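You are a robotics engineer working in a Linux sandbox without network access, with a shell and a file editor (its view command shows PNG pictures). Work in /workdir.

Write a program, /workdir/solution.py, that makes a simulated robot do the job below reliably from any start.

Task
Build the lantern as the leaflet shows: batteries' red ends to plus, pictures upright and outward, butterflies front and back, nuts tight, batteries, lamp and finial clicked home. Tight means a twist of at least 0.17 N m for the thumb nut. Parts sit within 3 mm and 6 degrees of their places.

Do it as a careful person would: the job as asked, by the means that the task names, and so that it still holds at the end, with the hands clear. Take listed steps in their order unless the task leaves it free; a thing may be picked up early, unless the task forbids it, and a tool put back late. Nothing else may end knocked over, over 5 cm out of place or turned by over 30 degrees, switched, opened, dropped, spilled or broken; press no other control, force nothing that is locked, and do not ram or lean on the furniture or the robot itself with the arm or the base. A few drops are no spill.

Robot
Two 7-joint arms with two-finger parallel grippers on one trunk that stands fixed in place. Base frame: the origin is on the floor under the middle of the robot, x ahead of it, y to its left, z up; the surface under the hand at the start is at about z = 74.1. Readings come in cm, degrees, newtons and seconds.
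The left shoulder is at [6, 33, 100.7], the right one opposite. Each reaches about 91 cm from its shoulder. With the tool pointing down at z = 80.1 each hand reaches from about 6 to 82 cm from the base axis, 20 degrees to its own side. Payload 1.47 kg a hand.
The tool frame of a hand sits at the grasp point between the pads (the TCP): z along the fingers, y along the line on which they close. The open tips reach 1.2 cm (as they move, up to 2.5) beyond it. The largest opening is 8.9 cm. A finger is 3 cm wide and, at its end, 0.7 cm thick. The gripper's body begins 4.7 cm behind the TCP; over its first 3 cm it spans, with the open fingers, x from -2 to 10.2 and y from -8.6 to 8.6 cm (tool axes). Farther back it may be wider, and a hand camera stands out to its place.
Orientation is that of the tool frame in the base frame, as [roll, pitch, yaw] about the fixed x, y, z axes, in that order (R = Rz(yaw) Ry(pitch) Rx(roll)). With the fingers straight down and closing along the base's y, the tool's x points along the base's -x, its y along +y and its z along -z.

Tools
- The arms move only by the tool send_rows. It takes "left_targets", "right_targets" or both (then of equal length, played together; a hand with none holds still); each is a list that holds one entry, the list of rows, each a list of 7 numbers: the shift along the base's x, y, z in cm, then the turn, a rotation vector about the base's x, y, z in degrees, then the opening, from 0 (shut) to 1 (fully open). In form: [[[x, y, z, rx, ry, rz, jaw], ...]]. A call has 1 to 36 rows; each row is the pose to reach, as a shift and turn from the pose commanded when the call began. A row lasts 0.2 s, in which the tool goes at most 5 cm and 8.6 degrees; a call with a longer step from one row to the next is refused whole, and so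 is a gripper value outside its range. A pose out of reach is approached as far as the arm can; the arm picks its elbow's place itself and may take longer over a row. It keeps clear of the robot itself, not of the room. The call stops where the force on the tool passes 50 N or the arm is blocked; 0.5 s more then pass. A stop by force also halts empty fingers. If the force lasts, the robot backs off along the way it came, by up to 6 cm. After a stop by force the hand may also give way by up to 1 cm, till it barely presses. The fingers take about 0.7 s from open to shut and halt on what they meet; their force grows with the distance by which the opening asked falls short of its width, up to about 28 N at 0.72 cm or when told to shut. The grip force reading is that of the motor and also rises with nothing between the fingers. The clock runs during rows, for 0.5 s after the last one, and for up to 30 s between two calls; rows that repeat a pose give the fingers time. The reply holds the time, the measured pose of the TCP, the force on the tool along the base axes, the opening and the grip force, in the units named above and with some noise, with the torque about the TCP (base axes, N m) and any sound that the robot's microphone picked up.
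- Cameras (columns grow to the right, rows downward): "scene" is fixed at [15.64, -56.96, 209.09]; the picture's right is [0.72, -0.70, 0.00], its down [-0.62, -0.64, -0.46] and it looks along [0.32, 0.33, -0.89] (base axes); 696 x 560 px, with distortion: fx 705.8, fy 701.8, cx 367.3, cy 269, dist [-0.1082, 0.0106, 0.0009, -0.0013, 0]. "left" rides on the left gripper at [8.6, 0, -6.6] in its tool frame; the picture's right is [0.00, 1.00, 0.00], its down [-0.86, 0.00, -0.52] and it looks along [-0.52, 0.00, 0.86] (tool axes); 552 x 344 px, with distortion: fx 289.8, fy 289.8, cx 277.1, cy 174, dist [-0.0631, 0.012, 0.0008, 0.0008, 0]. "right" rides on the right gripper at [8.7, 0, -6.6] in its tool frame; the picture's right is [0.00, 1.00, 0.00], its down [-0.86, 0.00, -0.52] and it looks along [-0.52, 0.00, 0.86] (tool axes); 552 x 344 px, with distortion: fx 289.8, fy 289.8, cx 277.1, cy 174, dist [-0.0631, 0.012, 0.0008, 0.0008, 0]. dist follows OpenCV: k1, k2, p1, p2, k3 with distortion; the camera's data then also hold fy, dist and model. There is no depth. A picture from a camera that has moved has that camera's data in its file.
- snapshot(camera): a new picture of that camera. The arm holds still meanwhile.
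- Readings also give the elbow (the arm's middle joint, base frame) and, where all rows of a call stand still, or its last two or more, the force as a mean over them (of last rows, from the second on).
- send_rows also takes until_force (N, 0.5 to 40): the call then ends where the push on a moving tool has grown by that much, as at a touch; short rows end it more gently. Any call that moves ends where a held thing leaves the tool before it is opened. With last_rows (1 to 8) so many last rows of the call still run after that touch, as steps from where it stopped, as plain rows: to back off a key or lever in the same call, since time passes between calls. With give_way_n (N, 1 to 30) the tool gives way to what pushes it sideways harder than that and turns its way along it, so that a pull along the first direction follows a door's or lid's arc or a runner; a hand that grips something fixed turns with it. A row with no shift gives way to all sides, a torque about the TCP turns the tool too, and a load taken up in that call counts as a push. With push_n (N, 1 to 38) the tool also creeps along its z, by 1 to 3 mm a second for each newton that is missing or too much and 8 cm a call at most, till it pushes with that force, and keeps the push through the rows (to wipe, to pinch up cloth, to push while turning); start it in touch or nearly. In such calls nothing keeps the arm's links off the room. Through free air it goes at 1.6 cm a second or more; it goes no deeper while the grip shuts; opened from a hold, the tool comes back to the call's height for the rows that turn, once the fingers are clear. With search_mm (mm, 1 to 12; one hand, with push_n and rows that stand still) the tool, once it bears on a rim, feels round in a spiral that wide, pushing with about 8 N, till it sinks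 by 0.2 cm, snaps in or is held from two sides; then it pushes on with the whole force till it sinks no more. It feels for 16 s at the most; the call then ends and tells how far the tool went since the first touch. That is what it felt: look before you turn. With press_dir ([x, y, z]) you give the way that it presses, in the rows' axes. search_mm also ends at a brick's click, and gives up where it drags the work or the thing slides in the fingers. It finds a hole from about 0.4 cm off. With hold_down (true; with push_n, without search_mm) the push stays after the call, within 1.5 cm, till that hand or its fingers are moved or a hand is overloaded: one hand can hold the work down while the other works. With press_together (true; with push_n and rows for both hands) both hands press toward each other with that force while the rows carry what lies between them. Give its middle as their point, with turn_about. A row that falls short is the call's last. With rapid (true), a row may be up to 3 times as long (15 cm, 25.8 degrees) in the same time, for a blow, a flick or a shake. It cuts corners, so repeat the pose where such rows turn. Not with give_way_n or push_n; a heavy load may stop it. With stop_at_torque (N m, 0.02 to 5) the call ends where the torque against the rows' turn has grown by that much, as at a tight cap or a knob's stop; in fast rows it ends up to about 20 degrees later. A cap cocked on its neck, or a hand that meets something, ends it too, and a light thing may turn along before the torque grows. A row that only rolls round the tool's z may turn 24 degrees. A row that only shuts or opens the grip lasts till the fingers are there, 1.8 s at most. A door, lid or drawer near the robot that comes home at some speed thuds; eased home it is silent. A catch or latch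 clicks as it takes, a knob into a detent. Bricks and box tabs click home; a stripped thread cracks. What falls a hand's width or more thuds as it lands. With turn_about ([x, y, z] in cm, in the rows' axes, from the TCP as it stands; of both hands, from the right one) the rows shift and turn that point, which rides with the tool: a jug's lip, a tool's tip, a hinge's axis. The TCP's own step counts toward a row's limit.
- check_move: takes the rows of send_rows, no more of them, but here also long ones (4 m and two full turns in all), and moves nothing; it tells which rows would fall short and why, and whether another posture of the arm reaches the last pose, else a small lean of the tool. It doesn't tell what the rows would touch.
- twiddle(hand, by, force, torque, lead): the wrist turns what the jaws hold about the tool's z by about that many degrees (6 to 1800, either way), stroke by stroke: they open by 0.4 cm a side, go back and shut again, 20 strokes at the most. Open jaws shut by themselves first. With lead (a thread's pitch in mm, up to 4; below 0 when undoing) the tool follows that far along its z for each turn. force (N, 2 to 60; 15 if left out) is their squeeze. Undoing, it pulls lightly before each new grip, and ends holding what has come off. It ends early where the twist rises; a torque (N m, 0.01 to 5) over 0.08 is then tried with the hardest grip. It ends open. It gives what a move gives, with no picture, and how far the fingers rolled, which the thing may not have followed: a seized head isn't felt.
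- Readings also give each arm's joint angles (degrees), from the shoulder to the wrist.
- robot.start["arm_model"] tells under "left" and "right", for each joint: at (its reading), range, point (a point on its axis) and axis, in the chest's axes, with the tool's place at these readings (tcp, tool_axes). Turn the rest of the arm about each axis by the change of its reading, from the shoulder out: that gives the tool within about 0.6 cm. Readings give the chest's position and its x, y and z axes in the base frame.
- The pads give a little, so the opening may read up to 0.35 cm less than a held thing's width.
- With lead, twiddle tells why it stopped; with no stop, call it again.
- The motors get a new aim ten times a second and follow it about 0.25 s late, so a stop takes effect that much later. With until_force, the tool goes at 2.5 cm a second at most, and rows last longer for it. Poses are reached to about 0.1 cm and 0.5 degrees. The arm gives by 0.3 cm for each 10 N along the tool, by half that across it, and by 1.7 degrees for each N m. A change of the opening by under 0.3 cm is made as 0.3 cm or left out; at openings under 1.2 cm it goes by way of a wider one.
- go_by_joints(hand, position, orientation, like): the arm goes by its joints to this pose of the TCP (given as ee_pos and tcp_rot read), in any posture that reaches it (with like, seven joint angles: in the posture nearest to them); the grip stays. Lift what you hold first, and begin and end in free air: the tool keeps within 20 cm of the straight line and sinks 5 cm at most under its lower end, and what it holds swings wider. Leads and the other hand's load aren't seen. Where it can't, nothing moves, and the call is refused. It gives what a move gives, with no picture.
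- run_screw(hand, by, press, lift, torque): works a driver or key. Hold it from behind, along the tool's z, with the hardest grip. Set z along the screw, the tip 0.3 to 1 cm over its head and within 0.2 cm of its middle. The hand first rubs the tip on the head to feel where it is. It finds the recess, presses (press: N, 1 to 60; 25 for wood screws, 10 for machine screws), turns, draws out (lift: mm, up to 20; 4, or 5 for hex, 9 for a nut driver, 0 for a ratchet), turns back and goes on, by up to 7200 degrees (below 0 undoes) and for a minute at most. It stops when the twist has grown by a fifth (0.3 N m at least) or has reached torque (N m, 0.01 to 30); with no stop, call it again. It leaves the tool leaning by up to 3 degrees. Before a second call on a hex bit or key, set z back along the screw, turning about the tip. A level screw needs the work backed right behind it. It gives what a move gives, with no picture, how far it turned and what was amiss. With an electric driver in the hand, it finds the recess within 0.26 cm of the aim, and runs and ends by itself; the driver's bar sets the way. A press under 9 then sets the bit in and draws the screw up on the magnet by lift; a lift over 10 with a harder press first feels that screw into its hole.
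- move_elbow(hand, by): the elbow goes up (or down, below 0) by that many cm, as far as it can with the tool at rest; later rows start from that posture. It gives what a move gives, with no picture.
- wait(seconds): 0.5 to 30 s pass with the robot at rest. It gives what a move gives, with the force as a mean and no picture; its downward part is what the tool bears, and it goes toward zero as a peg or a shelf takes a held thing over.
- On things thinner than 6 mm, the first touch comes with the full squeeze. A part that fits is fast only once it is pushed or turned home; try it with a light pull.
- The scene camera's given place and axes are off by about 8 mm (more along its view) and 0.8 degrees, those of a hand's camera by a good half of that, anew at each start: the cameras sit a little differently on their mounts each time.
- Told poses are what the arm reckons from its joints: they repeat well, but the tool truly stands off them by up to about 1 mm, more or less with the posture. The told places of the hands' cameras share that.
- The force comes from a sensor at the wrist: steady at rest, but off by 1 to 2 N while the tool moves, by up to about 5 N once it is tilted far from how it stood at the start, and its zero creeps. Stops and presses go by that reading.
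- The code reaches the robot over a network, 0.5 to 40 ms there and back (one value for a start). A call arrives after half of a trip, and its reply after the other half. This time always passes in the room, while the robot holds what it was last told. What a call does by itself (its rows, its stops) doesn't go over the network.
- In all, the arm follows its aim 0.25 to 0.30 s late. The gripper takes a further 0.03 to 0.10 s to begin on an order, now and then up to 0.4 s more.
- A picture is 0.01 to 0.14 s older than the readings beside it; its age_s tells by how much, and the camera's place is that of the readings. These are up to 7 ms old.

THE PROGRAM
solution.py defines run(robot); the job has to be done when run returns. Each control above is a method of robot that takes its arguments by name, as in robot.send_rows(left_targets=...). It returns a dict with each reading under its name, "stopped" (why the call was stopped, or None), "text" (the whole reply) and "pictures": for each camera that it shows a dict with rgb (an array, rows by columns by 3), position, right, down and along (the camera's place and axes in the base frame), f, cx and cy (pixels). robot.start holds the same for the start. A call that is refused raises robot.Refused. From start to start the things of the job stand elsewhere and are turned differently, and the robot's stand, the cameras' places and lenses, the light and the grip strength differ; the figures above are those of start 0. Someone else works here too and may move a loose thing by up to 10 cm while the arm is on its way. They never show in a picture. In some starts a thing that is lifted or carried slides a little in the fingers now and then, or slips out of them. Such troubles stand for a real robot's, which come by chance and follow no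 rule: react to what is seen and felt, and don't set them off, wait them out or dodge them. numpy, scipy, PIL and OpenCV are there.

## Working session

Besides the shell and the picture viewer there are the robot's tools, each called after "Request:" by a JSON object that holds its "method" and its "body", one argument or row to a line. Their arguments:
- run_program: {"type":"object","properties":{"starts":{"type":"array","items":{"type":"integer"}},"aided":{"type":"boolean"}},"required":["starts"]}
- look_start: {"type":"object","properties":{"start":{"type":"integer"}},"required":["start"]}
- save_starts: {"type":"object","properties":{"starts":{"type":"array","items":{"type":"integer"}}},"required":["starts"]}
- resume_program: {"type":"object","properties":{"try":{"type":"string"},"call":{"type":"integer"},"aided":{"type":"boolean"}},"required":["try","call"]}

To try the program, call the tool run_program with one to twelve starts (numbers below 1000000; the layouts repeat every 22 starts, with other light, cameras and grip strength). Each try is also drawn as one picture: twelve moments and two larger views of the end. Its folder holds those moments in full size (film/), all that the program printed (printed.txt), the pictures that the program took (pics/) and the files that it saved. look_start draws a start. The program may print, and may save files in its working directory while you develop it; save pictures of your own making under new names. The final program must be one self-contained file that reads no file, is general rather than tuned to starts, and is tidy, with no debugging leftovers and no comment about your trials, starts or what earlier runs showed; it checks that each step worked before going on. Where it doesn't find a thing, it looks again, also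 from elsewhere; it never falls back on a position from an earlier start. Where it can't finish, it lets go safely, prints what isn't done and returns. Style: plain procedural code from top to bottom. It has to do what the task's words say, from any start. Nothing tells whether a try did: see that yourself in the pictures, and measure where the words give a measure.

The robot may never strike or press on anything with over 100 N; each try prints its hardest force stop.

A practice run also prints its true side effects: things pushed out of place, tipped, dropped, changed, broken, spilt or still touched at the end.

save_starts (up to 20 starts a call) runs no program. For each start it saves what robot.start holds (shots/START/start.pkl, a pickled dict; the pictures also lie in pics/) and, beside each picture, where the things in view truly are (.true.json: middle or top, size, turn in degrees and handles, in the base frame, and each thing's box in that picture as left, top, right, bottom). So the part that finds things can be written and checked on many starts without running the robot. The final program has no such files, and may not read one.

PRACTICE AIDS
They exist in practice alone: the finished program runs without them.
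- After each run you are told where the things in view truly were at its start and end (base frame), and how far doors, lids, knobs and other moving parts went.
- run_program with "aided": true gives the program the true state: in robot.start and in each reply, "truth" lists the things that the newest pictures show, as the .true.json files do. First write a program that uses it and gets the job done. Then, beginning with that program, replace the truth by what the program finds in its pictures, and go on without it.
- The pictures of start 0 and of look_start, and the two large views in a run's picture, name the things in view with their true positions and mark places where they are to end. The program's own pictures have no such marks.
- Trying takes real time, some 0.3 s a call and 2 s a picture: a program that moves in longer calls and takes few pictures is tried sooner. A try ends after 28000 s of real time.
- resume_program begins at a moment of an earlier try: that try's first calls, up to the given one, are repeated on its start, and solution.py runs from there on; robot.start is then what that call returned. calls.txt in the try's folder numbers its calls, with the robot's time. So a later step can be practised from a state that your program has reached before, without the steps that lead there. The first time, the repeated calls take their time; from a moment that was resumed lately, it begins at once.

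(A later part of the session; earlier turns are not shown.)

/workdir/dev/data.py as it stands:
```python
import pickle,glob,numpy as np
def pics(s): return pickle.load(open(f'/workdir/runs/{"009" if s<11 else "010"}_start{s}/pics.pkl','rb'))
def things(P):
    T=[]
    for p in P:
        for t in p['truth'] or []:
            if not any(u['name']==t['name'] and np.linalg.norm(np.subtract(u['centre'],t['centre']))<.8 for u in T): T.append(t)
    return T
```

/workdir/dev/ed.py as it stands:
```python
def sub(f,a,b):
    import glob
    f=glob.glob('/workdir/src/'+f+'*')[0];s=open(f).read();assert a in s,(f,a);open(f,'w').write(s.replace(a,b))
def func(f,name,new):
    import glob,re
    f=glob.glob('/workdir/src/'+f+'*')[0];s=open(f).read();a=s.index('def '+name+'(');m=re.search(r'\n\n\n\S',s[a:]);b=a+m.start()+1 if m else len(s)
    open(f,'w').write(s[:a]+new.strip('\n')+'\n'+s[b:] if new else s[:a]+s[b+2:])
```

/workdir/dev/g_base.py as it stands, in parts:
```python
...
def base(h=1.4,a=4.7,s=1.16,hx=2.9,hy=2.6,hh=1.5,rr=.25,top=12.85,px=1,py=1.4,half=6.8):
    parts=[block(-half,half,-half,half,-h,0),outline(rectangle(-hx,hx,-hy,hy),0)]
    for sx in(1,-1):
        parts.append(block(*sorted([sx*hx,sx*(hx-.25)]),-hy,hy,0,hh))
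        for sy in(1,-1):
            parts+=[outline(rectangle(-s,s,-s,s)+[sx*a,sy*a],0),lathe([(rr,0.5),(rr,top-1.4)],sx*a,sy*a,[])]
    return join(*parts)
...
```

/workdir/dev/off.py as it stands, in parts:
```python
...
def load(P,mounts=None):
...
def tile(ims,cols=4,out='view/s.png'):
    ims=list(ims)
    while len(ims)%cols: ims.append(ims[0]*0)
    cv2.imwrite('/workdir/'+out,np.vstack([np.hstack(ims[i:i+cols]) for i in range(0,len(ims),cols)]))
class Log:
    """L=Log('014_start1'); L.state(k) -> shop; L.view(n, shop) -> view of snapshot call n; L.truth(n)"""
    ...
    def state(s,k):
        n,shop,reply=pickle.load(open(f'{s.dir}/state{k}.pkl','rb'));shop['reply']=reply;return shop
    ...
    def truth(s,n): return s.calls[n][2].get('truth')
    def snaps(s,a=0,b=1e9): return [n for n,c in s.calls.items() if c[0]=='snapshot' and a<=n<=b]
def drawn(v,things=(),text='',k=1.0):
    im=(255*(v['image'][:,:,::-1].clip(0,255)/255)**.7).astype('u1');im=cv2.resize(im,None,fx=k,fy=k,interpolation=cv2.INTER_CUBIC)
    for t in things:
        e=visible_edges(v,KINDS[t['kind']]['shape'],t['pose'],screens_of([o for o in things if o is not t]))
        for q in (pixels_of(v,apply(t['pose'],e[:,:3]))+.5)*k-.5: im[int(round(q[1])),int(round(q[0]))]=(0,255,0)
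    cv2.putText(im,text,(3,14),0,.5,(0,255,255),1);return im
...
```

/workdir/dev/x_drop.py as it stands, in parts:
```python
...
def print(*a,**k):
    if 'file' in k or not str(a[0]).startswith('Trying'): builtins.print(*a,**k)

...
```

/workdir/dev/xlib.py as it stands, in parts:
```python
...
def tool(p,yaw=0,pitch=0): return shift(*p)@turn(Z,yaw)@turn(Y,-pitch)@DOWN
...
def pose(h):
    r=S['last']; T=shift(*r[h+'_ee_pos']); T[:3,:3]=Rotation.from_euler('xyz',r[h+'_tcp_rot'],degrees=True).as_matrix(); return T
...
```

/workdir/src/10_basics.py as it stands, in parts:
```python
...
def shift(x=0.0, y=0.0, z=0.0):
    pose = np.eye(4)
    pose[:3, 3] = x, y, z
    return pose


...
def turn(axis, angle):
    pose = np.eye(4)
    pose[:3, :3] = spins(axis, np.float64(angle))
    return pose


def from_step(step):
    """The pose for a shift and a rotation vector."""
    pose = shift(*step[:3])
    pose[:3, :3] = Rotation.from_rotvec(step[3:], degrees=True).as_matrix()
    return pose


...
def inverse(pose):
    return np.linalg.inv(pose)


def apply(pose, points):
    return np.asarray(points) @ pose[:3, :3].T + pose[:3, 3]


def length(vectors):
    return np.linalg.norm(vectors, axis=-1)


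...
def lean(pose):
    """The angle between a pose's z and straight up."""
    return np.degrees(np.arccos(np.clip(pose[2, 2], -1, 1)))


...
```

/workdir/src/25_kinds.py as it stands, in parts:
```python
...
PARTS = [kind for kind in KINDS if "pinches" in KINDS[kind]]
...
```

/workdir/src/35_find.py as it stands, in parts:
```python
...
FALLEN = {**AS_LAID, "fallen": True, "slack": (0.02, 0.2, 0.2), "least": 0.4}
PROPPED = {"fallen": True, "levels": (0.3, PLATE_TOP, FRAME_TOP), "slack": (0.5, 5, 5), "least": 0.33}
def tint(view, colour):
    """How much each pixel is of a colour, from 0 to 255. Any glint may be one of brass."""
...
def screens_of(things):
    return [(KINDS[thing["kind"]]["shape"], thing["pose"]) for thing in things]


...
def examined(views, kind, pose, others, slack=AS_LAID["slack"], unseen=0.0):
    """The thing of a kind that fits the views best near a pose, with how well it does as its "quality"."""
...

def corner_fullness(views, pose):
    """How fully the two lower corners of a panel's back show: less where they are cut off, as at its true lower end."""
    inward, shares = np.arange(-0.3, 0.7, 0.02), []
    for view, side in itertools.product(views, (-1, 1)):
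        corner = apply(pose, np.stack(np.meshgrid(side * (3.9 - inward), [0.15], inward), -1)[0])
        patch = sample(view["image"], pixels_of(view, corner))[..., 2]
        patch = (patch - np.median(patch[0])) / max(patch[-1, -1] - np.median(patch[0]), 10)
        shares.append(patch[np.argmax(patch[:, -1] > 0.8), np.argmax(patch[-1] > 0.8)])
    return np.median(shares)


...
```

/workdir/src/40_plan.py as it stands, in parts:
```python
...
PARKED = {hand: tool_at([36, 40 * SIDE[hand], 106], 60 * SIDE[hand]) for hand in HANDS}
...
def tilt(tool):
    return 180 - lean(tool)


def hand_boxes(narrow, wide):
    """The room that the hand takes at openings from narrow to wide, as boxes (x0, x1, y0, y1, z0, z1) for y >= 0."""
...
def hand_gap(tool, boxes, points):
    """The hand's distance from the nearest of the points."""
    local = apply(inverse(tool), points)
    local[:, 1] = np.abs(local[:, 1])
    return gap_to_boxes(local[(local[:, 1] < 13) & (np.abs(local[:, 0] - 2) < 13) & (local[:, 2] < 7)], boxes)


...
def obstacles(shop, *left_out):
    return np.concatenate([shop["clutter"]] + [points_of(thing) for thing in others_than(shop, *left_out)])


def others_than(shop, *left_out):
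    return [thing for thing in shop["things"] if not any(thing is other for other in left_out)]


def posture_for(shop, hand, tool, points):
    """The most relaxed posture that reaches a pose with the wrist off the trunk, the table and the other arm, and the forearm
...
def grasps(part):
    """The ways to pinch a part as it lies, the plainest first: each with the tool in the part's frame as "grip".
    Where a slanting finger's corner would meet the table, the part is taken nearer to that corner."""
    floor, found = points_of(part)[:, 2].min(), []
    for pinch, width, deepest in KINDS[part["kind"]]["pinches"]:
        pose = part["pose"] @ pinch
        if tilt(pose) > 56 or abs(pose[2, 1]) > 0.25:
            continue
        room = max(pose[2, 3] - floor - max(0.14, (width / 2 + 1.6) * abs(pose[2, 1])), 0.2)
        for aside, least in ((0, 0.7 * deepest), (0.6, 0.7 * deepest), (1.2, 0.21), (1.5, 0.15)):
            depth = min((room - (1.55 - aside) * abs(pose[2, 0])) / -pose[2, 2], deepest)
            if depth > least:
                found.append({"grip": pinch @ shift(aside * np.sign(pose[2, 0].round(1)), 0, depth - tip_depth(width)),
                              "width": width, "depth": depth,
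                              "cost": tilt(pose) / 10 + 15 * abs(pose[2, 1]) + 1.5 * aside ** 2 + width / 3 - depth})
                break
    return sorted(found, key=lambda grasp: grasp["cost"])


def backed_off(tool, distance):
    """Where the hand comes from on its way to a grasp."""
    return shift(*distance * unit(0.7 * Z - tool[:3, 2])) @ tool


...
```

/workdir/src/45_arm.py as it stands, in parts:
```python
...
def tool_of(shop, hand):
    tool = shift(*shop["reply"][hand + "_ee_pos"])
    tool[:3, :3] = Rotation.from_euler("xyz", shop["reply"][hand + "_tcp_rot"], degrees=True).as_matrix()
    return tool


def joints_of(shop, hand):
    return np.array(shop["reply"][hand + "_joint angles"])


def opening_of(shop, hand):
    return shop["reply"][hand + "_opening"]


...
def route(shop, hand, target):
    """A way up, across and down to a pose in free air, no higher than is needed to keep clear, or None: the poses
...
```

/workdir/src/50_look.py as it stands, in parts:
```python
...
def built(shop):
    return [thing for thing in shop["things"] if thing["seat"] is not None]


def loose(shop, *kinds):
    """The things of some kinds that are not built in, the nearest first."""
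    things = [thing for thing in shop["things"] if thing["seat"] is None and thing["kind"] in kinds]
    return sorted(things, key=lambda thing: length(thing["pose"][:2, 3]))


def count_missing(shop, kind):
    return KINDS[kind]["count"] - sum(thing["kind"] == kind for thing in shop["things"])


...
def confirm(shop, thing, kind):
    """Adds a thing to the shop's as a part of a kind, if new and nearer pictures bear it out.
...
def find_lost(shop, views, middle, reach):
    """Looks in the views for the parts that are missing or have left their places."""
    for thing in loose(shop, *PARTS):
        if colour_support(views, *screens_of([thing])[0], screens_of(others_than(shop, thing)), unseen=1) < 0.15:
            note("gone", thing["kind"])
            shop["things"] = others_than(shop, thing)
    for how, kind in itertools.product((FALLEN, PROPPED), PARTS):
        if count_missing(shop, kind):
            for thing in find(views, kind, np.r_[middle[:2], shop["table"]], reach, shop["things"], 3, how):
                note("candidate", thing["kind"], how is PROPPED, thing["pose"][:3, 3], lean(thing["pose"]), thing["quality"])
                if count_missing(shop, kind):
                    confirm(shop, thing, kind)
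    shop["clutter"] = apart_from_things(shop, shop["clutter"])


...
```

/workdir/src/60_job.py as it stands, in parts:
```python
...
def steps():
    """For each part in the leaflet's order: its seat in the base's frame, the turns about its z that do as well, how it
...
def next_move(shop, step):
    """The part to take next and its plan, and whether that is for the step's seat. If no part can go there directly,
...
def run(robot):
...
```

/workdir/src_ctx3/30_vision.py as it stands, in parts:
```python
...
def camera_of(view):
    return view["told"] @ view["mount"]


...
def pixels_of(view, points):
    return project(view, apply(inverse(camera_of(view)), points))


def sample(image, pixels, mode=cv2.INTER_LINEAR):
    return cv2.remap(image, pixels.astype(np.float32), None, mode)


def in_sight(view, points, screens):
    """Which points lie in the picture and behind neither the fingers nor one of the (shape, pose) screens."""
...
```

```bash
cd /workdir && cat dev/x_drop.py | cut -c1-250; cat > /tmp/e.py <<'E'
exec(open('/workdir/dev/ed.py').read())
s=open('/workdir/src/35_find.py').read()
new='''def slanted_frame(views, middle, others):
    """The frame as it may lean or hang at any slant near a point on the table. It is sought where, seen from the
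    cameras, it covers most of the wood that the other things do not account for, and least of all else."""
    grid = np.stack(np.meshgrid(*[np.arange(-27, 27, 1.2)] * 2, [0]), -1).reshape(-1, 3) + middle
    random, rays = np.random.default_rng(0), []
    for view in sorted(views, key=lambda view: length(pixels_of(view, middle + 7 * Z) - view["lens"][2:4]))[:4]:
        wood = sample(tint(view, "wood"), pixels_of(view, grid)[None])[0] / 255 - 0.5
        weights = np.where(in_sight(view, grid, screens_of(others)), wood, 0.2 * wood * in_sight(view, grid, []))
        rays.append((camera_of(view)[:3, 3], grid[weights != 0], weights[weights != 0]))

    def cover(step):
        local, total = inverse(from_step(step)), 0
        for eye, ends, weights in rays:
            eye, ends = apply(local, eye), apply(local, ends)
            hits = eye + (ends - eye) * eye[2] / (eye[2] - ends[:, 2:])
            total += weights @ ((np.abs(hits).max(axis=1) < 6.2) & (length(hits) > 2.9))
        return total

    guesses = np.r_[middle + 7 * Z, 0, 0, 0][None]
    for count, width in ((3000, 1.0), (60, 0.4), (40, 0.2), (30, 0.1), (30, 0.05)):
        near = guesses + random.normal(size=(count, *guesses.shape)) * [7, 7, 4, 45, 45, 30] * width
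        guesses = np.array(sorted(np.r_[guesses, near.reshape(-1, 6)], key=cover, reverse=True)[:30])
    poses = [from_step(step) @ turn(X, 180 * (lean(from_step(step)) > 90)) @ shift(z=-0.5) for step in guesses[::4]]
    return max((examined(views, "frame", pose, others, PROPPED["slack"]) for pose in poses), key=lambda thing: thing["quality"])


def corner_fullness('''
if 'def slanted_frame' not in s: sub('35','def corner_fullness(',new)
E
python /tmp/e.py; cat > dev/t_frame.py <<'E'
exec(open('/workdir/dev/off.py').read())
ims=[]
for run,n in(('032_start157',466),('027_start94',541),('029_start121',443),('030_start131',458)):
    L=Log(run);shop=L.state(12);shop['things']=others_than(shop,loose(shop,'frame')[0]);S=L.snaps(n)
    T=[t for t in L.truth(S[1]) if 'frame' in t['name']][0];print(run,T['centre'],T['tilt'])
    for sel in (S[:3],S[3:6])+((S[6:18],S[18:30]) if T['tilt']>20 else ()):
        V=[L.view(k,shop) for k in sel];t0=time.time();t=slanted_frame(V,shop['lantern'][:3,3],shop['things'])
        print('  ',len(V),apply(t['pose'],.5*Z),round(lean(t['pose'])),round(t['quality'],2),round(time.time()-t0,1))
        if sel==S[3:6]: ims.append(drawn(V[0],[t],k=.6));pickle.dump(t,open(f'/tmp/fr_{run}.pkl','wb'))
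tile(ims,4)
E
timeout 500 python dev/t_frame.py 2>&1 | cut -c1-200
```

```text
def tighten(shop,hand): return True
real_seated=looks_seated
def looks_seated(shop,part,views): return real_seated(shop,part,views) or part['kind']=='nut'
DROP=dict(p=0.4,armed=False,due=None,rng=None,prev=None,kind=None,done=False)
WEIGHT=dict(base=0,battery=.25,lamp=0,shade=.5,post=.25,butterfly=.5,tulip=.5,frame=0,nut=.9,roof=0,finial=1)
real_take=take
def take(shop,part,plan):
    if DROP['rng'] is None: DROP['rng']=np.random.default_rng(int(shop['table']*1e4))
    DROP['armed']=not DROP['done'] and DROP['rng'].random()<WEIGHT[part['kind']];DROP['due']=None;DROP['kind']=part['kind'];DROP['shop']=shop
    real_take(shop,part,plan)
real_getattr=Spy.__getattr__
def spy_getattr(s,name):
    call=real_getattr(s,name);rows_call=real_getattr(s,'send_rows')
    def wrapped_call(**kw):
        if not DROP['armed'] or name not in('send_rows','go_by_joints'): return call(**kw)
        shop=DROP['shop'];h=kw.get('hand') or ('left' if 'left_targets' in kw else 'right')
        if not shop[h]['load'] or 'until_force' in kw or 'push_n' in kw:
            if shop[h]['load']: DROP['armed']=False
            return call(**kw)
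        if DROP['due'] is None: DROP['due']=DEV['t']+DROP['rng'].uniform(.5,5.5)
        left=DROP['due']-DEV['t'];o=min((opening_of(shop,h)+.9)/FULL_OPENING,1)
        if name=='send_rows':
            rows=[list(r) for r in kw[h+'_targets'][0]]
            if left>len(rows)*.2+.5: return call(**kw)
            k=max(int(left/.2),0);rows=(rows+[rows[-1]]*9)[:k+3];rows=[r[:6]+[o if i>=k else r[6]] for i,r in enumerate(rows)]
        else:
            if left>1: return call(**kw)
            d=np.array(kw['position'])-tool_of(shop,h)[:3,3];k=max(int(left/.2),0)
            rows=[[*map(float,d*min((i+1)/2,1)),0,0,0,o if i>=k else 0] for i in range(k+3)]
        rows_call(**{h+'_targets':[rows]});r=dict(rows_call(**{h+'_targets':[[[0]*7]]}));r['stopped']='the held thing left the tool'
        DROP['armed']=False;DROP['done']=True;note('DROP',DROP['kind'],r[h+'_ee_pos'],'height',points_of({'kind':DROP['kind'],'pose':tool_of({'reply':r},h)@inverse(shop[h]['load']['grip'])})[:,2].min()-shop['table'])
        return r
    return wrapped_call
Spy.__getattr__=spy_getattr
real_confirm=confirm
def confirm(shop,thing,kind):
    real_confirm(shop,thing,kind)
    T=sorted([t for t in DEV['truth'] or [] if kind in t['name']],key=lambda t:length(t['centre']-points_of(thing).mean(0)))[:1]
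    note('  truth',*[[*t['centre'],t['tilt']] for t in T])
real_search=search
def search(shop,part):
    DROP['searches']=DROP.get('searches',0)+1
    if DROP['searches']>5: raise LookupError('dev limit')
    real_search(shop,part)
def build(shop,todo):
    while todo:
        if len(steps())-len(todo) in (14,15,16) or DEV['t']>2700: todo.pop(0);continue
        checkpoint(shop,todo);DROP['done']=False;DROP['searches']=0;DROP['dragged']=False
        try:
            persist(shop,build_in,todo[0])
            if DROP['done']: note('RECOVERED',todo[0]['kind'])
        except LookupError as e:
            note('FAILED',todo[0]['kind'],str(e));shop['in doubt']=None
            for h in HANDS: free_hand(shop,h)
        todo.pop(0)
import builtins
def print(*a,**k):
    if 'file' in k or not str(a[0]).startswith('Trying'): builtins.print(*a,**k)

real_next=next_move
def next_move(shop,step):
    if DROP['done'] and not DROP['dragged']:
        DROP['dragged']=True;part=shop['things'][-1]
        if part['kind']==step['kind'] and part['seat'] is None and np.ptp(points_of(part)[:,2])<4 and points_of(part)[:,2].min()<shop['table']+2.5 and DROP['rng'].random()<.45: note('FORCED');return part,None,False
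    return real_next(shop,step)
032_start157 [44.8, 1.3, 82.3] 65
   3 [44.73  1.34 82.33] 65 0.7 3.6
   3 [44.74  1.33 82.3 ] 65 0.7 3.3
   12 [44.76  1.26 82.42] 65 0.66 4.3
   12 [44.78  1.26 82.41] 65 0.54 4.1
027_start94 [40.8, -1.3, 81.3] 66
   3 [40.79 -1.24 81.26] 66 0.78 3.9
   3 [40.84 -1.24 81.31] 66 0.72 3.5
   12 [40.74 -1.26 81.44] 66 0.73 4.2
   12 [40.79 -1.24 81.39] 66 0.73 4.6
029_start121 [35.9, 7.3, 87.4] 0
   3 [35.89  7.23 87.29] 0 0.83 3.8
   3 [35.88  7.24 87.32] 0 0.77 3.6
030_start131 [40.3, 17.5, 87.3] 0
   3 [40.25 17.53 87.2 ] 0 0.8 3.7
   3 [40.25 17.6  87.26] 0 0.83 3.5
```

```bash
cd /workdir && cat > /tmp/e.py <<'E'
exec(open('/workdir/dev/ed.py').read())
sub('50','''    for how, kind in itertools.product((FALLEN, PROPPED), PARTS):
''','''    for place in [middle] + [base["pose"][:2, 3] for base in built(shop)[:1]]:
        frame = count_missing(shop, "frame") and slanted_frame(views, np.r_[place[:2], shop["table"]], shop["things"])
        if frame and frame["quality"] > PROPPED["least"]:
            confirm(shop, frame, "frame")
    for how, kind in itertools.product((FALLEN, PROPPED), PARTS):
''')
sub('40','abs(pose[2, 1]) > 0.25:','abs(pose[2, 1]) > (0.7 if part["kind"] == "frame" else 0.25):')
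E
python /tmp/e.py; cat > dev/t_frame2.py <<'E'
exec(open('/workdir/dev/off.py').read())
for run in('032_start157','027_start94'):
  L=Log(run);t0=pickle.load(open(f'/tmp/fr_{run}.pkl','rb'))
  for side,tw in [(0,0),(0,15),(0,30),(0,45),(0,60),(0,75),(90,0),(90,40),(180,0),(270,0),(270,40)]:
    shop=L.state(12);shop['things']=others_than(shop,loose(shop,'frame')[0]);B=shop['lantern']
    t={**t0,'pose':B@turn(Z,side)@inverse(B)@t0['pose']@turn(Z,tw)};shop['things'].append(t);c=time.time()
    p,plan,direct=next_move(shop,steps()[12]);out=''
    if plan and p is t:
        h=plan['hand'];tool=t['pose']@plan['grip'];pts=obstacles(shop,t)
        def put(h,T,o):
            shop['reply']={**shop['reply'],h+'_ee_pos':T[:3,3],h+'_tcp_rot':Rotation.from_matrix(T[:3,:3]).as_euler('xyz',degrees=True),h+'_joint angles':posture_for(shop,h,T,pts),h+'_opening':o};shop[h]['jaw']=o
        put(h,PARKED[h],plan['opening']);come=route(shop,h,backed_off(tool,7)) is not None
        put(h,shift(z=3)@tool,3.1);shop[h]['load']={**plan,'part':t,'source':t['pose']}
        w=route(shop,h,shift(z=4.5)@plan['goal']@plan['grip'])
        out=(h,'cost',round(plan['cost']),'tilt',round(tilt(tool)),'roll',round(tool[2,1],2),'goal tilt',round(tilt(plan['goal']@plan['grip'])),'gap',round(hand_gap(tool,hand_boxes(3.2,plan['opening']),pts),2),round(plan['opening'],1),come,w and (w[0]-tool)[:3,3].round(1))
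    print(run[-3:],side,tw,direct,*out,round(time.time()-c),flush=True)
E
timeout 550 python dev/t_frame2.py 2>&1 | cut -c1-200
```

```text
157 0 0 True left cost 18 tilt 48 roll 0.43 goal tilt 20 gap 0.51 3.9 True [ 0.   0.  22.5] 0
157 0 15 True left cost 14 tilt 38 roll -0.21 goal tilt 28 gap 0.39 3.9 True [ 0.   0.  21.3] 0
157 0 30 True left cost 12 tilt 55 roll 0.03 goal tilt 10 gap 0.3 3.9 True [ 0.   0.  15.7] 0
157 0 45 True left cost 17 tilt 55 roll -0.26 goal tilt 10 gap 0.15 3.9 True [ 0.  0. 17.] 0
157 0 60 True left cost 20 tilt 49 roll -0.48 goal tilt 20 gap 0.16 3.9 True [ 0.   0.  17.7] 0
157 0 75 True left cost 21 tilt 51 roll 0.62 goal tilt 20 gap 0.44 3.9 True [ 0.   0.  23.5] 0
157 90 0 False 14
157 90 40 True right cost 17 tilt 38 roll 0.18 goal tilt 28 gap 0.08 3.9 True [ 5.8  0.  19.6] 0
157 180 0 True right cost 18 tilt 48 roll -0.43 goal tilt 20 gap 0.51 3.9 True [ 0.   0.  17.5] 0
157 270 0 True right cost 18 tilt 48 roll -0.43 goal tilt 20 gap 0.51 3.9 True [ 0.   0.  17.5] 0
157 270 40 True right cost 16 tilt 55 roll -0.18 goal tilt 10 gap 0.2 3.9 True [ 0.  0. 15.] 0
t94 0 0 True right cost 14 tilt 46 roll -0.07 goal tilt 20 gap 0.17 3.9 True [ 0.   0.  20.2] 0
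t94 0 15 True right cost 15 tilt 56 roll -0.17 goal tilt 10 gap 0.28 3.9 True [ 0.   0.  16.6] 0
t94 0 30 True right cost 18 tilt 36 roll -0.4 goal tilt 35 gap 0.28 3.9 True [ 0.   0.  17.1] 0
t94 0 45 True right cost 22 tilt 51 roll -0.59 goal tilt 20 gap 0.26 3.9 True [ 0.   0.  18.3] 0
t94 0 60 True right cost 20 tilt 50 roll 0.51 goal tilt 20 gap 0.23 3.9 True [ 0.   0.  17.9] 0
t94 0 75 True right cost 16 tilt 40 roll 0.3 goal tilt 28 gap 0.25 3.9 True [ 0.   0.  16.7] 0
t94 90 0 True left cost 14 tilt 46 roll -0.07 goal tilt 20 gap 0.17 3.9 True [ 0.   0.  15.2] 0
t94 90 40 True left cost 20 tilt 50 roll 0.53 goal tilt 20 gap 0.31 3.9 True [ 0.  0. 18.] 0
t94 180 0 True left cost 17 tilt 31 roll -0.07 goal tilt 35 gap 0.06 3.9 True [ 7.9  0.  25.5] 0
t94 270 0 True right cost 16 tilt 31 roll -0.07 goal tilt 35 gap 0.06 3.9 True [ 0.   0.  15.5] 0
t94 270 40 False 14
```

```bash
cd /workdir && cat dev/mk.sh && cat dev/x_fast.py && cat dev/x_drop.py && cat dev/wrap.py && wc -l src/*.py
```

```text
#!/bin/bash
# dev/mk.sh            -> dev solution.py ; dev/mk.sh RUN STEP -> resume version (prints call number)
cd /workdir; cat src/*.py dev/wrap.py > solution.py
if [ -n "$1" ]; then python - "$@" <<'P'
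import sys,pickle,base64,zlib
b=open(f'runs/{sys.argv[1]}/state{sys.argv[2]}.pkl','rb').read();print('call',pickle.loads(b)[0])
open('solution.py','a').write(f"import base64,zlib\nRESUME=({sys.argv[2]},pickle.loads(zlib.decompress(base64.b64decode({base64.b64encode(zlib.compress(b))!r}))))\n")
P
fi
[ -n "$3" ] && cat "$3" >> solution.py
python -m py_compile solution.py
def tighten(shop,hand): return True
real_seated=looks_seated
def looks_seated(shop,part,views): return real_seated(shop,part,views) or part['kind']=='nut'
def tighten(shop,hand): return True
real_seated=looks_seated
def looks_seated(shop,part,views): return real_seated(shop,part,views) or part['kind']=='nut'
DROP=dict(p=0.4,armed=False,due=None,rng=None,prev=None,kind=None,done=False)
WEIGHT=dict(base=0,battery=.25,lamp=0,shade=.5,post=.25,butterfly=.5,tulip=.5,frame=0,nut=.9,roof=0,finial=1)
real_take=take
def take(shop,part,plan):
    if DROP['rng'] is None: DROP['rng']=np.random.default_rng(int(shop['table']*1e4))
    DROP['armed']=not DROP['done'] and DROP['rng'].random()<WEIGHT[part['kind']];DROP['due']=None;DROP['kind']=part['kind'];DROP['shop']=shop
    real_take(shop,part,plan)
real_getattr=Spy.__getattr__
def spy_getattr(s,name):
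    call=real_getattr(s,name);rows_call=real_getattr(s,'send_rows')
    def wrapped_call(**kw):
        if not DROP['armed'] or name not in('send_rows','go_by_joints'): return call(**kw)
        shop=DROP['shop'];h=kw.get('hand') or ('left' if 'left_targets' in kw else 'right')
        if not shop[h]['load'] or 'until_force' in kw or 'push_n' in kw:
            if shop[h]['load']: DROP['armed']=False
            return call(**kw)
        if DROP['due'] is None: DROP['due']=DEV['t']+DROP['rng'].uniform(.5,5.5)
        left=DROP['due']-DEV['t'];o=min((opening_of(shop,h)+.9)/FULL_OPENING,1)
        if name=='send_rows':
            rows=[list(r) for r in kw[h+'_targets'][0]]
            if left>len(rows)*.2+.5: return call(**kw)
            k=max(int(left/.2),0);rows=(rows+[rows[-1]]*9)[:k+3];rows=[r[:6]+[o if i>=k else r[6]] for i,r in enumerate(rows)]
        else:
            if left>1: return call(**kw)
            d=np.array(kw['position'])-tool_of(shop,h)[:3,3];k=max(int(left/.2),0)
            rows=[[*map(float,d*min((i+1)/2,1)),0,0,0,o if i>=k else 0] for i in range(k+3)]
        rows_call(**{h+'_targets':[rows]});r=dict(rows_call(**{h+'_targets':[[[0]*7]]}));r['stopped']='the held thing left the tool'
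        DROP['armed']=False;DROP['done']=True;note('DROP',DROP['kind'],r[h+'_ee_pos'],'height',points_of({'kind':DROP['kind'],'pose':tool_of({'reply':r},h)@inverse(shop[h]['load']['grip'])})[:,2].min()-shop['table'])
        return r
    return wrapped_call
Spy.__getattr__=spy_getattr
real_confirm=confirm
def confirm(shop,thing,kind):
    real_confirm(shop,thing,kind)
    T=sorted([t for t in DEV['truth'] or [] if kind in t['name']],key=lambda t:length(t['centre']-points_of(thing).mean(0)))[:1]
    note('  truth',*[[*t['centre'],t['tilt']] for t in T])
real_search=search
def search(shop,part):
    DROP['searches']=DROP.get('searches',0)+1
    if DROP['searches']>5: raise LookupError('dev limit')
    real_search(shop,part)
def build(shop,todo):
    while todo:
        if len(steps())-len(todo) in (14,15,16) or DEV['t']>2700: todo.pop(0);continue
        checkpoint(shop,todo);DROP['done']=False;DROP['searches']=0;DROP['dragged']=False
        try:
            persist(shop,build_in,todo[0])
            if DROP['done']: note('RECOVERED',todo[0]['kind'])
        except LookupError as e:
            note('FAILED',todo[0]['kind'],str(e));shop['in doubt']=None
            for h in HANDS: free_hand(shop,h)
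        todo.pop(0)
import builtins
def print(*a,**k):
    if 'file' in k or not str(a[0]).startswith('Trying'): builtins.print(*a,**k)

real_next=next_move
def next_move(shop,step):
    if DROP['done'] and not DROP['dragged']:
        DROP['dragged']=True;part=shop['things'][-1]
        if part['kind']==step['kind'] and part['seat'] is None and np.ptp(points_of(part)[:,2])<4 and points_of(part)[:,2].min()<shop['table']+2.5 and DROP['rng'].random()<.45: note('FORCED');return part,None,False
    return real_next(shop,step)


# ---- development wrapper
import pickle, time, traceback, os
np.set_printoptions(precision=2, suppress=True, linewidth=220)
DEV = dict(n=0, log=[], truth=None, t=0)
def fmt(a):
    if isinstance(a, str): return a
    try: return str(np.round(np.array(a, float), 2).tolist()).replace(', ', ' ')
    except Exception: return str(a)
def trace(*a): print(*a, file=open('trace.txt', 'a'))
def note(*a): trace(f"#{DEV['n']} t{DEV['t']:.0f}", *map(fmt, a))
def checkpoint(shop, todo):
    note('=== STEP', len(steps()) - len(todo), todo[0]['kind'] if todo else 'end', 'cpu', time.process_time())
    pickle.dump((DEV['n'], {k: v for k, v in shop.items() if k not in ('robot', 'reply')}, {k: v for k, v in shop['reply'].items() if k != 'pictures'}), open(f'state{len(steps()) - len(todo)}.pkl', 'wb'))
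class Spy:
    def __init__(s, r): s.r = r; s.start = r.start; s.Refused = r.Refused
    def __getattr__(s, name):
        def call(**kw):
            try: r = getattr(s.r, name)(**kw)
            except s.Refused as e:
                DEV['log'].append((name, kw, str(e))); note('REFUSED', name, str(e)[:200]); raise
            DEV['n'] += 1; DEV['t'] = r.get('time_s', DEV['t']); q = dict(r)
            q['pictures'] = {c: {**p, 'rgb': cv2.imencode('.png', np.asarray(p['rgb']))[1]} for c, p in (r.get('pictures') or {}).items()}
            DEV['log'].append((name, kw, q))
            if name == 'snapshot': DEV['truth'] = r.get('truth')
            else:
                h = kw.get('hand') or ('left' if 'left_targets' in kw else 'right')
                extra = [l for l in r['text'].split('\n') if not l.startswith(('left_', 'right_', 'chest', 'time_s')) and 'joints allow' not in l]
                opts = {k: v for k, v in kw.items() if k not in ('hand', 'like', 'position', 'orientation') and not k.endswith('targets')}
                if h + '_ee_pos' in r: trace(f"   .{DEV['n']} {name[:4]} {h[0]}", opts or '', fmt(r[h + '_ee_pos']), 'F', fmt(r[h + '_force']), 'T', fmt(r[h + '_wrist_torque']), 'o', r[h + '_opening'], *extra)
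            return r
        return call
real_run = run
def run(robot):
    try:
        if RESUME:
            k, (n, shop, _) = RESUME; shop['robot'] = Spy(robot); shop['reply'] = _; DEV['n'] = n
            resumed(shop, k)
        else: real_run(Spy(robot))
    except Exception: trace(traceback.format_exc()[-1500:]); print(traceback.format_exc()[-150:])
    finally:
        pickle.dump(({k: v for k, v in robot.start.items() if k != 'pictures'}, DEV['log']), open('log.pkl', 'wb')); note('END cpu', time.process_time())
def resumed(shop, k): build(shop, steps()[k:])
RESUME = None
  150 src/10_basics.py
  194 src/20_shapes.py
   66 src/25_kinds.py
  161 src/30_vision.py
  202 src/35_find.py
  219 src/40_plan.py
  183 src/45_arm.py
  220 src/50_look.py
  140 src/55_handle.py
  271 src/60_job.py
 1806 total
```

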